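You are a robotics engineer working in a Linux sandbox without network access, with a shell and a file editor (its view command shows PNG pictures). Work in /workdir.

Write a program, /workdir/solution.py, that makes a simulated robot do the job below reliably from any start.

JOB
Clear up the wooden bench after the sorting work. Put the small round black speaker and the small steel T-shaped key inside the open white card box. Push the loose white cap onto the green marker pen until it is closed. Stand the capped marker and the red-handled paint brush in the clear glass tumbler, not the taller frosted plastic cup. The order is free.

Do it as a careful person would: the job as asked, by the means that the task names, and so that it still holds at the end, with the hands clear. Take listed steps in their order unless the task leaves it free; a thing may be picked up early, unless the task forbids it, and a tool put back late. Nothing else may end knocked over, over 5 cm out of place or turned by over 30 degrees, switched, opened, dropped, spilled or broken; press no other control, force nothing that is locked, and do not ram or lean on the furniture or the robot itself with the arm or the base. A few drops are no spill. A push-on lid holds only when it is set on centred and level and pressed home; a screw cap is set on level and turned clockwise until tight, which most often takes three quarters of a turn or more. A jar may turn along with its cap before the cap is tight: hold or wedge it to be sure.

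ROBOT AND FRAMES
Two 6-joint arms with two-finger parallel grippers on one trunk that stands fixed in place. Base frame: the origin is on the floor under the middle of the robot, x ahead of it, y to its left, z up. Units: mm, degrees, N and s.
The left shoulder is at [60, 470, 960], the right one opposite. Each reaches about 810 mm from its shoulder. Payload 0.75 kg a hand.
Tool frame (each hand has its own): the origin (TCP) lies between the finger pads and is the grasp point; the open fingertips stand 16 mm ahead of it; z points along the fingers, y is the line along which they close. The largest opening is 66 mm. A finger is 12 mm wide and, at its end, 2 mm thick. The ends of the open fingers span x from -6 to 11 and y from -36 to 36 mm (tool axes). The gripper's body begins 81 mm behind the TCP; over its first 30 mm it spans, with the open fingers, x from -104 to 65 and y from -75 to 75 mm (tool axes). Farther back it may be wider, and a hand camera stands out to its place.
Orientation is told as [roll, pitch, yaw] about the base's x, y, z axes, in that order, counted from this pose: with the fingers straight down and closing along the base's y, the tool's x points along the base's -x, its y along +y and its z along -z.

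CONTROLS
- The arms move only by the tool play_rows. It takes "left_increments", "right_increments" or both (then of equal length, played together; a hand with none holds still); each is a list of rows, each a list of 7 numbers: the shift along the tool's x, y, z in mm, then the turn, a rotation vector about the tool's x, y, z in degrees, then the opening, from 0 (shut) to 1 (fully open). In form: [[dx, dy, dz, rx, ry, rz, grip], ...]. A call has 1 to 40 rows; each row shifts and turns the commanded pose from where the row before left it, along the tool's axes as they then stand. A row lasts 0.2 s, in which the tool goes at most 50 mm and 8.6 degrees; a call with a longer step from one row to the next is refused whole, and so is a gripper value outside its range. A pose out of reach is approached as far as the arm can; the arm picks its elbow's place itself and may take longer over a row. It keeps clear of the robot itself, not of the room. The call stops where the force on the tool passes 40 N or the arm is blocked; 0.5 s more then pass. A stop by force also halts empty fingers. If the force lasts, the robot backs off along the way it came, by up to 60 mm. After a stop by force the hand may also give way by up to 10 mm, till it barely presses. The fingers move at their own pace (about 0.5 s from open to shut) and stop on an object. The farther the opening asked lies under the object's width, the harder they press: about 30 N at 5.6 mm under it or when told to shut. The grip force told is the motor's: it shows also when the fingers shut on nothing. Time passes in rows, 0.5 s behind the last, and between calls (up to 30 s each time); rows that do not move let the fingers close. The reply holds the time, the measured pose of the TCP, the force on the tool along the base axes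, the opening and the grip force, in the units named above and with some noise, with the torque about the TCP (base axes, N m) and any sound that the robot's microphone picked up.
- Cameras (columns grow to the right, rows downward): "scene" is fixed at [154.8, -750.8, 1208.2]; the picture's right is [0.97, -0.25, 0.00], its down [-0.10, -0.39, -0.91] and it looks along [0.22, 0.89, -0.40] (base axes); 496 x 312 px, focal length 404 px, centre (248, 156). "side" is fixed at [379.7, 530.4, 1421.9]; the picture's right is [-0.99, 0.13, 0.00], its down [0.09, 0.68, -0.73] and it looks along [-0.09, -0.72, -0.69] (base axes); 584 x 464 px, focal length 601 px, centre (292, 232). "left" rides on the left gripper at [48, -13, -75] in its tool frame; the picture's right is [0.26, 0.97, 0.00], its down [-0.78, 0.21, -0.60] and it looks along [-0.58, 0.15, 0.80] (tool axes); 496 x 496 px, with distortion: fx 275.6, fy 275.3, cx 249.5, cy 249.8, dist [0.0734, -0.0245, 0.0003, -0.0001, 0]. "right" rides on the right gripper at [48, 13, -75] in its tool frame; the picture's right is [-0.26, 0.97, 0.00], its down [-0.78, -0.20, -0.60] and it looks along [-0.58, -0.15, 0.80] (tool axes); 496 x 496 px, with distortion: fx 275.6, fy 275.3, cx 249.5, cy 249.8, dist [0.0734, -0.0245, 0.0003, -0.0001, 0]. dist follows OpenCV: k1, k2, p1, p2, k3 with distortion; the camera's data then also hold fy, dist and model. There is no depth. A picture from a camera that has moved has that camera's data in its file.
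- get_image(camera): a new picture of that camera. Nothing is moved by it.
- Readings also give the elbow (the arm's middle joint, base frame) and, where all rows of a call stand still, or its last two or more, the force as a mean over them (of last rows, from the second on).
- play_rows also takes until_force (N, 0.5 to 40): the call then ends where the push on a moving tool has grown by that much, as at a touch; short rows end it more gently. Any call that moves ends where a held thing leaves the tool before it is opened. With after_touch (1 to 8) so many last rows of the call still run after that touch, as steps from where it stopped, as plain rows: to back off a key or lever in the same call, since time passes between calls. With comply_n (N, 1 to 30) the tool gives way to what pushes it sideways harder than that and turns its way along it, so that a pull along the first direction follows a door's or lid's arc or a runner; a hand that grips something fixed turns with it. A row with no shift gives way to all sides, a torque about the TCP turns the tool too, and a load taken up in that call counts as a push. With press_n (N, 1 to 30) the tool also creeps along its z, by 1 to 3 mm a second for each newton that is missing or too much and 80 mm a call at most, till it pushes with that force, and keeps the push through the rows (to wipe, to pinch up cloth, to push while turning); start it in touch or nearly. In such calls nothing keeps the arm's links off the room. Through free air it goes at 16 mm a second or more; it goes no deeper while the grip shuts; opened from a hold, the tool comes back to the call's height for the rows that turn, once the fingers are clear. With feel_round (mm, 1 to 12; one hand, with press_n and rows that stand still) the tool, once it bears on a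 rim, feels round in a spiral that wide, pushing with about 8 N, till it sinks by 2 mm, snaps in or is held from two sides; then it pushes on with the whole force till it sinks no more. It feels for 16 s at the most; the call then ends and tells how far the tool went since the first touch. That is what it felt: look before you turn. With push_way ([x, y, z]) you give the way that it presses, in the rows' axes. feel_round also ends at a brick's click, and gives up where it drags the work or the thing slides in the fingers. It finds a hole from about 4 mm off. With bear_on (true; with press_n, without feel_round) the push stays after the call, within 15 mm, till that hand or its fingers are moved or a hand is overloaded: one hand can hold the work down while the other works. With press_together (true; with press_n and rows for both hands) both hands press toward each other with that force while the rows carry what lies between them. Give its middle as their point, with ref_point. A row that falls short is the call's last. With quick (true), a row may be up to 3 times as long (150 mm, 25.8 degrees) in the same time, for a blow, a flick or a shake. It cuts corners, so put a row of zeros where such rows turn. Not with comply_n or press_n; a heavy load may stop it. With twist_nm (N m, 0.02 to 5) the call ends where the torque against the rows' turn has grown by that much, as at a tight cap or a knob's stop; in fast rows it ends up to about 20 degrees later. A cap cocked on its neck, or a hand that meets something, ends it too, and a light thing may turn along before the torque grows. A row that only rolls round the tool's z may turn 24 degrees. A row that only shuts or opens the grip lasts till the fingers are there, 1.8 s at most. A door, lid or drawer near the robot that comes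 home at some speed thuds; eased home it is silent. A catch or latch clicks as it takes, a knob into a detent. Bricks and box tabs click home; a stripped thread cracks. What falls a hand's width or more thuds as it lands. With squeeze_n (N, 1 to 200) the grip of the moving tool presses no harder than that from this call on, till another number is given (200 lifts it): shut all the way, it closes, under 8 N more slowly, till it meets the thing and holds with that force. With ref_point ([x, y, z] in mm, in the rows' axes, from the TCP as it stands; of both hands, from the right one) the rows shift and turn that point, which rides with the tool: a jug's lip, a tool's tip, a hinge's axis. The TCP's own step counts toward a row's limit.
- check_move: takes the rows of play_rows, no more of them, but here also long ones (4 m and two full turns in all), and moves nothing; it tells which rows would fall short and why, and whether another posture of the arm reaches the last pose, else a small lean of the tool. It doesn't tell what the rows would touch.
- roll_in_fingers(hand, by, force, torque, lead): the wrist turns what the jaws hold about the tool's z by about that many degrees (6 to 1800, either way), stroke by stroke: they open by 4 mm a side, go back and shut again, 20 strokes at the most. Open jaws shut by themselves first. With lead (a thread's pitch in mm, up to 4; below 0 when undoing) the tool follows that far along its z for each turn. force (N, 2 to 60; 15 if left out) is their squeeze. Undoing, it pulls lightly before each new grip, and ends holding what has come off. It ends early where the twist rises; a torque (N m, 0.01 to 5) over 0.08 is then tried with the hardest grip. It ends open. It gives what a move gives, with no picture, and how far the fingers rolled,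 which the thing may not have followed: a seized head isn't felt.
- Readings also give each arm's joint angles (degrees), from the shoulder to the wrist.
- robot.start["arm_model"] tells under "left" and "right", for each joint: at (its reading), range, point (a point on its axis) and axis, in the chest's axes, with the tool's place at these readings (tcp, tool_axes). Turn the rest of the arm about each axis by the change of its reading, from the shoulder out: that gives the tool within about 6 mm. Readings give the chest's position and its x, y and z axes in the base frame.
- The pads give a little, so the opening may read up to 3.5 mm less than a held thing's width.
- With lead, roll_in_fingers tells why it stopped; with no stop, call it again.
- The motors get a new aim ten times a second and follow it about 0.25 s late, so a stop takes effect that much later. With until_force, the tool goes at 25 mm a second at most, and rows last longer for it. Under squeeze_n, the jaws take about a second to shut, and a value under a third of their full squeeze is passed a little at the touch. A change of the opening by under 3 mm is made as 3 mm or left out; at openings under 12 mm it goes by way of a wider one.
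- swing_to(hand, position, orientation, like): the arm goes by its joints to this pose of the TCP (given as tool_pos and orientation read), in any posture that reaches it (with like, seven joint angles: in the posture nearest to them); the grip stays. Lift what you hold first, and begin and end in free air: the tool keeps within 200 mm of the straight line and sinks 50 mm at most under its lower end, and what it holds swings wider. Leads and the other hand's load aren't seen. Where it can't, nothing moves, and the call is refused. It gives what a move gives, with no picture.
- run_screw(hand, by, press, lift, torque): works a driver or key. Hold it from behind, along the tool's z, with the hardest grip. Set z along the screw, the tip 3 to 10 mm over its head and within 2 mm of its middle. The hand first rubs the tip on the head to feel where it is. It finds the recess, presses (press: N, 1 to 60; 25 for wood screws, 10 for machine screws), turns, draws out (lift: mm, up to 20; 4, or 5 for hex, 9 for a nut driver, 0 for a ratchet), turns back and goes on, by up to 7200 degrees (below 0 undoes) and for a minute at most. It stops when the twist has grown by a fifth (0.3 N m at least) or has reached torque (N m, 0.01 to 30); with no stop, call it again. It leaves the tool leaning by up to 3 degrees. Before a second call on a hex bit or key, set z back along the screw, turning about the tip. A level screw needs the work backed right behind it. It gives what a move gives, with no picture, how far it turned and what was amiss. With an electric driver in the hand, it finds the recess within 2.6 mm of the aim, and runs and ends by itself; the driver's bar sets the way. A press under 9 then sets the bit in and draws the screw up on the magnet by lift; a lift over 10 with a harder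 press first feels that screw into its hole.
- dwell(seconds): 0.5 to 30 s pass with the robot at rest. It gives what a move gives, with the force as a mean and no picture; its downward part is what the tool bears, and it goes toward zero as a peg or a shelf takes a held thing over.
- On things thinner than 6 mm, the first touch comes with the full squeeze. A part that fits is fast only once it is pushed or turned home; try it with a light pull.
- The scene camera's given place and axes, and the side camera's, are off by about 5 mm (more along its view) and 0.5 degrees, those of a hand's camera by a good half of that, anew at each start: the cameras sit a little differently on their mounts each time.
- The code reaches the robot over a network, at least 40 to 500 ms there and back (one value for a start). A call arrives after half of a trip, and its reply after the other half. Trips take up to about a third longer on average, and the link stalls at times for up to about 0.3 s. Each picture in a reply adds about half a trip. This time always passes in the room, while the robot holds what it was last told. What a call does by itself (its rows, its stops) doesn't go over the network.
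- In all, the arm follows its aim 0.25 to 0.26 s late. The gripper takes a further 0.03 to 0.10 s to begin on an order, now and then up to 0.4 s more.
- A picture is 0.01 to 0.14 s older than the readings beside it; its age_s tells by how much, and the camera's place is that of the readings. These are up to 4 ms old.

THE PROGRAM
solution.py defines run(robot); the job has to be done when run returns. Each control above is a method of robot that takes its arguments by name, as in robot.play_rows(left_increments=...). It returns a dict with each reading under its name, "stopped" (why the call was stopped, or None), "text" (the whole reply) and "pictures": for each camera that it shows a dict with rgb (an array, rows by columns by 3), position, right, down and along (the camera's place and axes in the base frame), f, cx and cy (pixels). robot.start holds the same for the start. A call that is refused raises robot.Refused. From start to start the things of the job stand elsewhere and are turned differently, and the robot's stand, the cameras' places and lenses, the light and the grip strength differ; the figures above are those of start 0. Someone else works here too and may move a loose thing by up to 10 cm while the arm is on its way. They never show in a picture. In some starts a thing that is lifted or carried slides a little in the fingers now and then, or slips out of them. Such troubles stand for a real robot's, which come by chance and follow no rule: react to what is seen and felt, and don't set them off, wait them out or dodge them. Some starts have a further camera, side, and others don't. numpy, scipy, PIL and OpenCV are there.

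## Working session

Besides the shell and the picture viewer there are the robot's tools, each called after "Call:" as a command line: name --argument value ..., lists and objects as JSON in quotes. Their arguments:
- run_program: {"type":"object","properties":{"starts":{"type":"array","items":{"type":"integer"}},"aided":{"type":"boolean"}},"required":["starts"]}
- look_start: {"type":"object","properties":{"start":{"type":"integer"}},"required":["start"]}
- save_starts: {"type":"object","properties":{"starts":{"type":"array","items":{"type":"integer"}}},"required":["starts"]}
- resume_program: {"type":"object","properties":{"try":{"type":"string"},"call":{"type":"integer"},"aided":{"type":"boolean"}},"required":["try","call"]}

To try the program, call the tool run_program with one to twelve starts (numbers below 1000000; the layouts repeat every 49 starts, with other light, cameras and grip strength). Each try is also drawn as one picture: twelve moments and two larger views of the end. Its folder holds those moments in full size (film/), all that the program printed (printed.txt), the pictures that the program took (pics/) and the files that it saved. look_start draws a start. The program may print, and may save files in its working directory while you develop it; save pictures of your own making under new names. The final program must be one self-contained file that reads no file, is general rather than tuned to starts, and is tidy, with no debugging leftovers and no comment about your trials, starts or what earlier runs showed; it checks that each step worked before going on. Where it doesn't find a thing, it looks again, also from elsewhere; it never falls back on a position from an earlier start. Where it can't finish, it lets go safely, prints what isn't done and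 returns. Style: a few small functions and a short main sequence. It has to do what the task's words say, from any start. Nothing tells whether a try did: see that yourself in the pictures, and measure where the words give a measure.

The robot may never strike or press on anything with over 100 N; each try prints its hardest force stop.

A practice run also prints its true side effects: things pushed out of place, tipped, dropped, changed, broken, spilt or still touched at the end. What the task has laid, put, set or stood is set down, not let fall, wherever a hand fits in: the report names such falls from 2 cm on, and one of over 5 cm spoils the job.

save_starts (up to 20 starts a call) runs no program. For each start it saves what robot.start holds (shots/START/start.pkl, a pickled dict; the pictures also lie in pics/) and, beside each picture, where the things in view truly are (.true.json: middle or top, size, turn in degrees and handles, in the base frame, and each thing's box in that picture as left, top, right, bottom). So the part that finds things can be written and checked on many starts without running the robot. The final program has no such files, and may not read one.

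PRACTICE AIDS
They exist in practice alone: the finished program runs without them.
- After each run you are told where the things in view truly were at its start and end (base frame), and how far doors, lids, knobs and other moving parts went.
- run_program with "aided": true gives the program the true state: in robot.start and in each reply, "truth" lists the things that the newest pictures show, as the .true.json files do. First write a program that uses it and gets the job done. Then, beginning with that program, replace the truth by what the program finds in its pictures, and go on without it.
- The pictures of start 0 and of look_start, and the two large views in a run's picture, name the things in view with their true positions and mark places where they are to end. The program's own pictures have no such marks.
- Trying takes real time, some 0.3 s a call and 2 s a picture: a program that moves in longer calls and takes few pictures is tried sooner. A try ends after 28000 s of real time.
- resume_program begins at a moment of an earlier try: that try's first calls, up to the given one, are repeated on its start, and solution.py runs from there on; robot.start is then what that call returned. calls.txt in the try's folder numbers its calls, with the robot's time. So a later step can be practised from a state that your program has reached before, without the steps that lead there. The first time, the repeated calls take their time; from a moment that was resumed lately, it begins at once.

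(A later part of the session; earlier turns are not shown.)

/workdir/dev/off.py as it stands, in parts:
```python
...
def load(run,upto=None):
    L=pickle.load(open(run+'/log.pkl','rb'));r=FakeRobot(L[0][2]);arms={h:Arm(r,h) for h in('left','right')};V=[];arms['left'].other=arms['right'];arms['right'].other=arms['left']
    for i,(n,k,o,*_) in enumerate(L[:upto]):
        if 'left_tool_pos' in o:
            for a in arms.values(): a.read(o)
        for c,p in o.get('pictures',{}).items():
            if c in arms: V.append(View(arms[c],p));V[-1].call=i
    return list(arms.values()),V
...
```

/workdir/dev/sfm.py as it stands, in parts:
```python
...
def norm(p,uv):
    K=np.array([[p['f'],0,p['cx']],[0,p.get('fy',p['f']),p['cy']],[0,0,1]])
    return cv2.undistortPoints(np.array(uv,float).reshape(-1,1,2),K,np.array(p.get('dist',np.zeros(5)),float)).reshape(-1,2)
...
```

```bash
cd /workdir && sed -n 1340,1800p solution.py; ls runs/039_start227/pics | tail -30 | tr '\n' ' '
```

```text
    arm.grip(FULL_OPENING)
    search(room, thing)


# ---------------------------------------------------------------- putting down

def release_opening(thing, vessel):
    return thing.width(GRIPS[thing.name][0]) + (20 if vessel.name == "tumbler" else 4 + 2 * (thing.name == "key"))


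def put_pose(thing, vessel, fall, x, y, heading, *tilt):
    """The tool pose with the thing fall above the floor and x, y off midway between the walls.

    Gives also the room that the thing and the fingers leave to the walls.
    """
    upright = pose(axes=thing.hold[:3, :3].T) if vessel.name == "tumbler" else FINGERS_DOWN
    spin = turn([*tilt, 0]) @ turn(Z, heading) @ upright
    load = apply(spin @ thing.hold, thing.samples)
    hand = apply(spin, FINGER_EDGES + np.sign(FINGER_EDGES) * [0, release_opening(thing, vessel) / 2, 0])
    points, lowest = np.vstack([load, hand]), load[:, 2].min()
    inside = points[points[:, 2] - lowest < max(vessel.rim - vessel.floor - fall + 1, 16)]
    place = np.r_[[x, y] - (inside.min(0) + inside.max(0))[:2] / 2, vessel.floor + fall - lowest]
    return vessel.pose @ shift(place) @ spin, vessel.room_left(inside + place)


def way_in(thing, vessel, values, count):
    """Tool poses from clear above the rim down to where the thing is let go."""
    top = max(vessel.rim + 22, 55) - vessel.floor
    return [put_pose(thing, vessel, fall, *values[1:])[0] for fall in np.linspace(top, values[0], count)]


def plan_put(room, arm, vessel):
    thing, standing = arm.load, vessel.name == "tumbler"
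    shut, opened = thing.width(GRIPS[thing.name][0]), release_opening(thing, vessel)

    def cost(values):
        tools, spare = way_in(thing, vessel, values, 4), put_pose(thing, vessel, *values)[1]
        tilt = np.hypot(*values[4:])
        if standing:
            wish = values[0] + 0.7 * (abs(tilt - 9) + 18 - values[1:3] @ unit(values[:3:-1] * [1, -1]))
        else:
            drop = apply(tools[-1] @ thing.hold, thing.centre)[2] - thing.half.min() - vessel.floor
            wish = 0.04 * drop ** 2 + 0.1 * tilt
        if vessel.name == "bench":
            wish += 0.1 * sum(gap(tools[-1] @ thing.hold, thing.taken_from))
        way = [strain(room, arm, some, 0, opening, ("bench",))
               for some, opening in ((tools[1:], shut), (tools[2:], opened))]
        return (wish + 500 * (spare < 2.5) + max(7 - spare, 0) ** 2 + max(way)
                + strain(room, arm, tools[:1], 0, opened))

    falls, tilt = ((2, 12), 20) if standing else ((3, 36), 42)
    return cheapest(cost, [falls, (-20, 20), (-20, 20), (0, 360), (-tilt, tilt), (-tilt, tilt)],
                    f"put the {thing.name} in the {vessel.name}")


def hover_over(room, arm, vessel):
    """Takes the load over the vessel and looks at both; plans anew while they are not as expected."""
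    room.park(arm.other)
    for _ in range(3):
        values = plan_put(room, arm, vessel)[0]
        planned = way_in(arm.load, vessel, values, 2)
        room.travel(arm, arm.solve(planned[0]))
        view = room.picture(arm)
        confirm(room, vessel, view)
        arm.load.hold = inv(arm.tool) @ fit_load(arm, view)
        tool, spare = put_pose(arm.load, vessel, *values)
        in_reach = all(arm.solve(stop) is not None for stop in way_in(arm.load, vessel, values, 3))
        if in_reach and spare > 2 and max(gap(tool, planned[1])) < 12:
            return values
    raise Trouble(f"the {arm.load.name} does not stay put in the hand")


def lower(arm, tools):
    """Goes down through the poses in stages; tells whether nothing was in the way."""
    arm.glide(tools[0], 6)
    arm.glide(tools[2], 6)
    for stage in np.array_split(tools[3:], 3):
        stopped = arm.follow([arm.joints(tool) for tool in stage])
        if stopped or arm.tool[2, 3] > stage[-1][2, 3] + 9:
            return False
    return True


def draw_out(arm, tools):
    """Goes back up through those of the poses that lie above the tool."""
    arm.follow([arm.q] + [arm.joints(tool) for tool in tools[::-1] if tool[2, 3] > arm.tool[2, 3]])


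def put(room, arm, vessel):
    """Lowers the load into the vessel, makes sure that it is inside, and lets go."""
    thing = arm.load
    tools = way_in(thing, vessel, hover_over(room, arm, vessel), 16)
    if not (lower(arm, tools) and is_there(room, vessel, room.picture(arm))):
        draw_out(arm, tools)
        raise Trouble(f"the {thing.name} did not go into the {vessel.name}")
    arm.unload()
    arm.grip(max(release_opening(thing, vessel), arm.width + 7))
    if vessel.name == "tumbler":
        room.lean_zone.pose = vessel.pose
        arm.glide(arm.tool @ shift(0, 0, -40), 8)
        arm.glide(shift(0, 0, 235 - arm.tool[2, 3]) @ arm.tool, 15)
    else:
        draw_out(arm, tools)


def lay_down(room, arm):
    """Sets the load down on the bench near where it was taken from."""
    thing, bench = arm.load, Vessel("bench", [Part(None, 0, 0, 1)], 180, 0, (120, 120))
    bench.pose = shift(max(thing.taken_from[0, 3], 65), thing.taken_from[1, 3], 0)
    room.park(arm.other)
    tools = way_in(thing, bench, plan_put(room, arm, bench)[0], 10)
    room.travel(arm, arm.solve(tools[0]))
    lower(arm, tools)
    arm.unload()
    arm.grip(arm.width + 20)
    room.rise(arm)


# ---------------------------------------------------------------- capping the marker

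NECK_END, SEAT_DEPTH = 47.5 * Z, 14
BARREL_GRIP, HANDS_APART, STAND_OFF = 25, 36, shift(0, 0, -55)
STIFFNESS = np.array([150, 250, 280, 60, 150, 1e4])  # of the joints, N m / rad


def plan_meeting(room, arm, other, relation, back):
    """Tool poses at which the other hand meets what this one holds, turned about its axis at will."""
    thing = arm.load

    def tools(values):
        at = shift(values[:3]) @ turn(Z, values[3]) @ turn(Y, values[4]) @ turn(Z, values[5])
        return at @ inv(thing.hold), at @ turn(Z, values[6]) @ relation

    def cost(values):
        first, second = tools(values)
        total = strain(room, arm, [first], 15) + strain(room, other, [second, second @ back], 15)
        if total < 5000:
            mine, theirs = arm.joints(first), other.joints(second)
            total += 30 * max(0, 15 - between(arm.balls(mine, 30), other.balls(theirs, 30)))
            total += 0.3 * max(0, 95 - min(mine[2], theirs[2])) + 0.1 * max(0, 55 - min(mine[4], theirs[4]))
        total += 0.1 * (max(0, 100 - first[0, 3]) + max(0, 100 - (second @ back)[0, 3]))
        return total + 15 * abs(first[:3, 1] @ second[:3, 1]) + 0.05 * values[2]

    bounds = [(-50, room.wall - 100), (-300, 300), (60, 260), (-180, 180), (20, 90), (-180, 180), (-180, 180)]
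    return tools(cheapest(cost, bounds, "bring the hands together")[0])


def bring_together(room, arm, first, second):
    """Takes this hand to the first pose, and then the other hand to the second."""
    room.park(arm.other)
    room.travel(arm, arm.solve(first))
    room.travel(arm.other, arm.other.solve(second))


def let_go(arm):
    """Leaves the load to the other hand."""
    arm.load = None
    arm.grip(45)
    arm.glide(arm.tool @ STAND_OFF, 10)


def hand_over(room, giver, taker):
    """Passes the marker from one hand to the other in the air."""
    marker, along = giver.load, GRIPS["marker"][0]
    relation = inv(shift(0, 0, 4) @ turn(Y, -90) @ shift(0, 0, -along))
    first, second = plan_meeting(room, giver, taker, relation, STAND_OFF)
    taker.opening = marker.width(along) + PLAY
    bring_together(room, giver, first, second @ STAND_OFF)
    at = fit_load(giver, room.picture(giver))
    try:
        reach_for(taker, at @ inv(first @ marker.hold) @ second)
        close_on(taker, marker, at, along)
    except Trouble:
        let_go(taker)
        raise
    let_go(giver)
    marker.hold = inv(taker.tool) @ fit_load(taker, room.picture(taker))


def neck_in_cap(marker_arm, cap_arm):
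    """The end of the marker's neck in the frame of the cap, whose z points inward from its mouth."""
    return apply(inv(cap_arm.held_at) @ marker_arm.held_at, NECK_END)


def in_line(marker_arm, cap_arm, depth):
    """The pose of the cap's hand that sets the cap on the marker's axis, the neck so deep inside."""
    mouth = marker_arm.held_at @ shift(NECK_END - depth * Z)
    return mouth @ turn(Z, twist_of(inv(mouth) @ cap_arm.held_at)) @ inv(cap_arm.load.hold)


def sight_joint(room, marker_arm, cap_arm, refit):
    """Measures where the neck's end and the cap's mouth are; with refit, also how both lie in the fingers.

    The marker's camera gives the line of sight to each, the cap's camera the distance along it.
    """
    views = {arm: room.picture(arm) for arm in (marker_arm, cap_arm)}
    for arm, point in ((marker_arm, NECK_END), (cap_arm, np.zeros(3))):
        at = fit_load(arm, views[arm]) if refit else arm.held_at
        across = fit(arm.load, at, [views[arm.other]], shift(apply(at, point)), [1.5, 1.5, 1.5, 0, 0, 0])[0]
        first, second = (apply(at if each is arm else across, point) for each in views)
        rays = np.array([first - views[marker_arm].eye, second - views[cap_arm].eye])
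        true = first + rays[0] * np.linalg.lstsq(rays.T, second - first, rcond=None)[0][0]
        arm.load.hold = inv(arm.tool) @ shift(true - apply(at, point)) @ at


def centre_cap(marker_arm, cap_arm):
    """Brings the neck onto the cap's axis by the wrists alone, which stick less than the shoulders."""
    arms = marker_arm, cap_arm
    neck = apply(marker_arm.held_at, NECK_END)
    step = -cap_arm.held_at[:3, :2] @ neck_in_cap(*arms)[:2]
    wrists = [apply(arm.tool, -WRIST_TO_TCP * Z) for arm in arms]
    run = np.vstack([np.cross(np.eye(3), neck - wrists[0]), np.cross(np.eye(3), wrists[1] - neck)]).T
    spins = np.degrees(np.linalg.pinv(run) @ step).reshape(2, 3)
    marker_arm.follow(*([arm.joints(shift(wrist) @ turn(spin) @ shift(-wrist) @ arm.tool)]
                        for arm, wrist, spin in zip(arms, wrists, spins)))


def enter(marker_arm, cap_arm):
    """Feeds the cap over the neck in short steps, centring it in between; tells whether it went on."""
    for _ in range(9):
        for _ in range(2):
            if np.hypot(*neck_in_cap(marker_arm, cap_arm)[:2]) > 0.9:
                centre_cap(marker_arm, cap_arm)
        cap_arm.glide(shift(-4 * cap_arm.held_at[:3, 2]) @ cap_arm.tool, 4)
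        if neck_in_cap(marker_arm, cap_arm)[2] > 4:
            return True
    return False


def yielding(arm, point, force):
    """How far the soft joints' aims must lead for the hand to push with this force at that point."""
    carried = apply(inv(arm.tool), point)
    runs = [apply(arm.tool_at(arm.q + step), carried) - point for step in np.degrees(np.eye(6) * 0.001)]
    return np.degrees(np.array(runs) @ force / STIFFNESS)


def press_home(ways, point, depth):
    """Pushes at the point, each hand its way, harder and harder till the cap snaps or something slides.

    depth() tells how deep the neck is in the cap. Gives that at the lightest push, and whether it snapped.
    """
    per_newton, listener = {arm: yielding(arm, point, way) for arm, way in ways.items()}, next(iter(ways))
    starts, aims, depths = {arm: arm.q for arm in ways}, {arm: arm.q + arm.lead for arm in ways}, []
    for force in np.arange(10, 36, 2.5):
        before, aims = aims, {arm: starts[arm] + force * per_newton[arm] for arm in ways}
        stopped = steer({arm: [*np.linspace(before[arm], aims[arm], 3), *[aims[arm]] * 3] for arm in ways})
        depths.append(depth())
        if stopped:
            starts = aims = {arm: arm.q for arm in ways}
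        if "snap" in listener.heard or depths[-1] > SEAT_DEPTH + 4:
            break
    steer({arm: np.linspace(aims[arm], arm.q, 8) for arm in ways})
    for arm in ways:
        arm.lead = np.zeros(6)
    return depths[0], "snap" in listener.heard


def take_lengthwise(room, marker_arm, cap_arm):
    """Leaves the cap loose on the neck and moves that hand's grip on to the barrel."""
    cap_arm.load = None
    cap_arm.grip(32)
    at = fit_load(marker_arm, room.picture(marker_arm))
    spin = turn(Z, twist_of(inv(at) @ cap_arm.tool))
    reach_for(cap_arm, at @ spin @ shift(0, 0, BARREL_GRIP) @ UPSIDE_DOWN)
    close_on(cap_arm, room["capped marker"], at, BARREL_GRIP)


def put_cap_on(room, marker_arm, cap_arm):
    """Leaves marker and cap together in the cap's hand; tells whether the cap has snapped home."""
    cap, capped = cap_arm.load, room["capped marker"]
    back = cap.hold @ shift(0, 0, 55) @ inv(cap.hold)
    first, second = plan_meeting(room, marker_arm, cap_arm, shift(NECK_END - SEAT_DEPTH * Z) @ inv(cap.hold), back)
    bring_together(room, cap_arm, second @ back, first)
    sight_joint(room, marker_arm, cap_arm, refit=True)
    cap_arm.glide(in_line(marker_arm, cap_arm, -15), 6)
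    sight_joint(room, marker_arm, cap_arm, refit=False)
    depth, snapped, marker_arm.heard = 0, False, ""
    if enter(marker_arm, cap_arm):
        axis, mouth = cap_arm.held_at[:3, 2:].T
        depth, snapped = press_home({marker_arm: axis, cap_arm: -axis}, mouth,
                                    lambda: neck_in_cap(marker_arm, cap_arm)[2])
    if snapped:
        capped.hold = inv(cap_arm.tool) @ marker_arm.held_at
        cap_arm.load, cap_arm.failures = capped, 0
    elif SEAT_DEPTH - 4 < depth < SEAT_DEPTH + 1 and cap.hold[2, 2] < -0.9:
        take_lengthwise(room, marker_arm, cap_arm)
    else:
        cap_arm.glide(cap_arm.tool @ back, 6)
        raise Trouble("the cap did not go onto the marker")
    capped.taken_from = cap.taken_from
    let_go(marker_arm)
    return snapped


def stand_on_tail(room, arm):
    """Sets the marker, held lengthwise, upright on a free spot of the bench."""
    capped, tail = arm.load, arm.load.points[:, 2].min()
    capped.hold = inv(arm.tool) @ fit_load(arm, room.picture(arm))

    def tool(x, y, heading, height):
        return shift(x, y, height - tail) @ turn(Z, heading) @ inv(capped.hold)

    def cost(values):
        return (strain(room, arm, [tool(*values, height) for height in (0, 110)], 20, 40, ("bench",))
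                + 0.05 * np.hypot(*(values[:2] - capped.taken_from[:2, 3])))

    spot = cheapest(cost, [(60, 160), (-200, 200), (0, 360)], "stand the marker on the bench")[0]
    room.park(arm.other)
    room.travel(arm, arm.solve(tool(*spot, 50)))
    arm.glide(tool(*spot, 6), 8)
    arm.glide(tool(*spot, -2), 3)
    capped.pose, arm.load = shift(*apply(arm.held_at, tail * Z)[:2], -tail), None
    arm.grip(45)
    arm.glide(shift(0, 0, 100) @ arm.tool, 12)


def press_from_above(room, arm, capped):
    """Closes a cap that is too tight for a grip: shut fingertips push on the standing marker."""
    if not is_there(room, capped, room.picture(arm)):
        capped.pose = None
        raise Trouble("the marker has not stayed standing")
    top = apply(capped.pose, capped.points[:, 2].max() * Z)
    touch = shift(top) @ turn(Z, twist_of(arm.tool) + 180) @ FINGERS_DOWN @ shift(0, 0, -FINGERTIPS)
    arm.heard = ""
    arm.grip(0)
    reach_for(arm, touch @ shift(0, 0, -2))
    snapped = press_home({arm: -Z}, top, lambda: SEAT_DEPTH + touch[2, 3] - arm.tool[2, 3])[1]
    arm.glide(touch @ shift(0, 0, -45), 6)
    arm.grip(45)
    if not snapped:
        raise Trouble("the cap did not snap home")


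# ---------------------------------------------------------------- the job

ATTEMPTS = 9


def plan_errand(room, thing, vessel):
    """The hand and grip with which the thing is most easily brought into the vessel."""
    plans = []
    for arm, headings in itertools.product(by_reach(room, thing, vessel), [(181, 360), (0, 180)]):
        with contextlib.suppress(Trouble):
            values, cost = plan_grip(room, arm, thing, headings)
            arm.load, thing.hold = thing, inv(grip_pose(thing, *values)) @ thing.pose
            plans.append((cost + plan_put(room, arm, vessel)[1], arm, values))
        arm.load = None
        if plans and plans[-1][0] < 15:
            break
    if not plans:
        raise Trouble(f"no hand can bring the {thing.name} to the {vessel.name}", thing)
    return min(plans, key=lambda plan: plan[0])[1:]


def stow(room, thing, vessel):
    locate(room, vessel)
    locate(room, thing, vessel)
    if vessel.holds(thing):
        return
    if not room.holder(thing):
        arm, values = plan_errand(room, thing, vessel)
        pick(room, arm, thing, values)
    put(room, room.holder(thing), vessel)
    locate(room, thing, vessel)
    if not vessel.holds(thing):
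        raise Trouble(f"the {thing.name} has not stayed in the {vessel.name}")


def fetch_marker(room, arm, marker):
    """Gets the marker into this hand, by way of the other one if it lies out of reach."""
    if not room.holder(marker):
        try:
            taker, values = arm, plan_grip(room, arm, marker)[0]
        except Trouble:
            if arm.other.load:
                raise
            taker, values = arm.other, plan_grip(room, arm.other, marker, offset=HANDS_APART)[0]
        pick(room, taker, marker, values)
    if not arm.load:
        hand_over(room, arm.other, arm)


def cap_marker(room, marker, cap, capped):
    """Pushes the cap on between the hands, or on the bench if it is too tight for their grip."""
    locate(room, room["tumbler"])
    cap_arm, marker_arm = by_reach(room, room["tumbler"])
    if capped.pose is None and not room.holder(capped):
        locate(room, marker)
        locate(room, cap)
        fetch_marker(room, marker_arm, marker)
        if not cap_arm.load:
            pick(room, cap_arm, cap, plan_grip(room, cap_arm, cap)[0])
        if put_cap_on(room, marker_arm, cap_arm):
            return
    if cap_arm.load:
        stand_on_tail(room, cap_arm)
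    press_from_above(room, cap_arm, capped)


def recover(room, cramped, give_up):
    """Draws low hands up into free air, makes room, and sets down what keeps failing in this grip."""
    for arm in room.arms:
        arm.failures += 1
        with contextlib.suppress(Trouble):
            if room.clearance(arm, arm.q) < 0:
                room.rise(arm)
    for arm in by_reach(room, cramped) if cramped and not give_up else ():
        with contextlib.suppress(Trouble):
            if cramped.pose is not None and not arm.load:
                push_clear(room, arm, cramped)
                break
    for arm in room.arms * 2:
        with contextlib.suppress(Trouble):
            if arm.load and (give_up or arm.failures >= 3):
                lay_down(room, arm)


def persist(room, step, *names):
    """Tries a step several times; tells whether it worked."""
    for attempt in range(ATTEMPTS):
        try:
            step(room, *(room[name] for name in names))
            return True
        except Trouble as trouble:
            print("Trouble:", trouble)
            recover(room, trouble.cramped, give_up=attempt == ATTEMPTS - 1)
    return False


def take_stock(room):
    survey(room)
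    chart = Chart(room.survey, room.wall)
    for thing in room.things:
        if thing.name != "capped marker":
            identify(room, thing, chart)
    room.clutter = chart.clutter(room.standing())


def run(robot):
    room = Room(robot)
    ready = persist(room, take_stock)
    done = {"key in the box": ready and persist(room, stow, "key", "box"),
            "speaker in the box": ready and persist(room, stow, "speaker", "box"),
            "cap on the marker": (capped := ready and persist(room, cap_marker, "marker", "cap", "capped marker")),
            "marker in the tumbler": capped and persist(room, stow, "capped marker", "tumbler"),
            "brush in the tumbler": ready and persist(room, stow, "brush", "tumbler")}
    persist(room, park_both)
    for part in done:
        if not done[part]:
            print("Not done:", part)
162_right.json 162_right.png 163_left.json 163_left.png 166_right.json 166_right.png 167_left.json 167_left.png 194_left.json 194_left.png 200_left.json 200_left.png 207_left.json 207_left.png 210_left.json 210_left.png 212_left.json 212_left.png 215_left.json 215_left.png 221_left.json 221_left.png 225_left.json 225_left.png 231_left.json 231_left.png 237_left.json 237_left.png 239_left.json 239_left.png 
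```

```bash
cd /workdir && cat runs/039_start227/pics/239_left.json | head -40; sed -n 1,6p runs/039_start227/calls.txt | cut -c1-200; grep -n "get_image" runs/039_start227/calls.txt | sed -n 29,70p | cut -c1-80
```

```text
{"position": [253.1, -42.8, 999.9], "right": [-0.704, 0.6574, -0.2687], "down": [0.033, 0.4081, 0.9124], "along": [0.7095, 0.6334, -0.309], "f": 275.6, "cx": 249.5, "cy": 249.8, "fy": 275.3, "dist": [0.0734, -0.0245, 0.0003, -0.0001, 0], "model": "radial", "age_s": 0.019}1 4.7 s play_rows
2 8.5 s play_rows
3 17.1 s play_rows
4 18.8 s play_rows
5 18.9 s get_image
6 27.6 s play_rows
70:70 230.6 s get_image
76:76 240.5 s get_image
78:78 255.2 s get_image
84:84 263.0 s get_image
89:89 273.8 s get_image
91:91 300.9 s get_image
97:97 310.7 s get_image
99:99 325.7 s get_image
105:105 333.2 s get_image
110:110 344.0 s get_image
112:112 348.6 s get_image
118:118 358.2 s get_image
121:121 369.0 s get_image
128:128 379.7 s get_image
133:133 405.3 s get_image
134:134 405.5 s get_image
136:136 408.3 s get_image
137:137 408.5 s get_image
162:162 469.1 s get_image
168:168 476.9 s get_image
174:174 489.2 s get_image
177:177 499.6 s get_image
179:179 507.7 s get_image
181:181 523.5 s get_image
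187:187 533.4 s get_image
190:190 551.5 s get_image
196:196 559.1 s get_image
202:202 571.0 s get_image
204:204 579.7 s get_image
```

```bash
cd /workdir && cat > dev/endviews.py <<'E'
import json,glob,sys,cv2,numpy as np
T=eval(sys.argv[1]);ims=[]
for run,(box,tum) in T.items():
    P=sorted(glob.glob(f'runs/{run}/pics/*_left.json')+glob.glob(f'runs/{run}/pics/*_right.json'),key=lambda f:int(f.split('/')[-1].split('_')[0]))
    for target,top,half in ((np.array([*box,760.]),1,85),(np.array([*tum,815.]),0,115)):
        best=None
        for f in P:
            c=json.load(open(f));R=np.array([c['right'],c['down'],c['along']]);d=target-c['position'];l=R@d
            u=l[:2]/l[2]*c['f']+250
            if l[2]>50 and np.linalg.norm(d)<340 and abs(u[0]-250)<150 and 60<u[1]<330 and (not top or -d[2]/np.linalg.norm(d)>.72): best=(f,u,half*c['f']/l[2])
        f,u,h=best;im=cv2.imread(f.replace('.json','.png'))
        M=np.array([[105/h,0,105-u[0]*105/h],[0,105/h,105-u[1]*105/h]]);im=cv2.warpAffine(im,M,(210,210),flags=cv2.INTER_CUBIC)
        im=(255*(im/255)**.75).astype('u1');cv2.putText(im,run[9:]+' '+f.split('/')[-1][:3],(2,14),0,.5,(0,255,255),1);ims.append(im)
while len(ims)%6: ims.append(ims[0]*0)
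cv2.imwrite('v/p.png',np.vstack([np.hstack(ims[i:i+6]) for i in range(0,len(ims),6)]))
E
python3 dev/endviews.py "{'039_start263':((413,-465),(481,-297)),'039_start220':((552,-69),(432,44)),'039_start221':((561,-78),(434,118)),'039_start222':((565,-51),(500,130)),'039_start223':((479,-55),(473,74)),'039_start224':((443,-30),(500,130)),'039_start225':((599,-89),(500,80)),'039_start226':((490,-28),(500,130)),'039_start227':((574,-44),(482,101)),'039_start228':((615,-72),(550,80)),'039_start229':((585,-64),(500,130)),'039_start230':((549,-48),(500,130))}"
```

```text
(no output)
```

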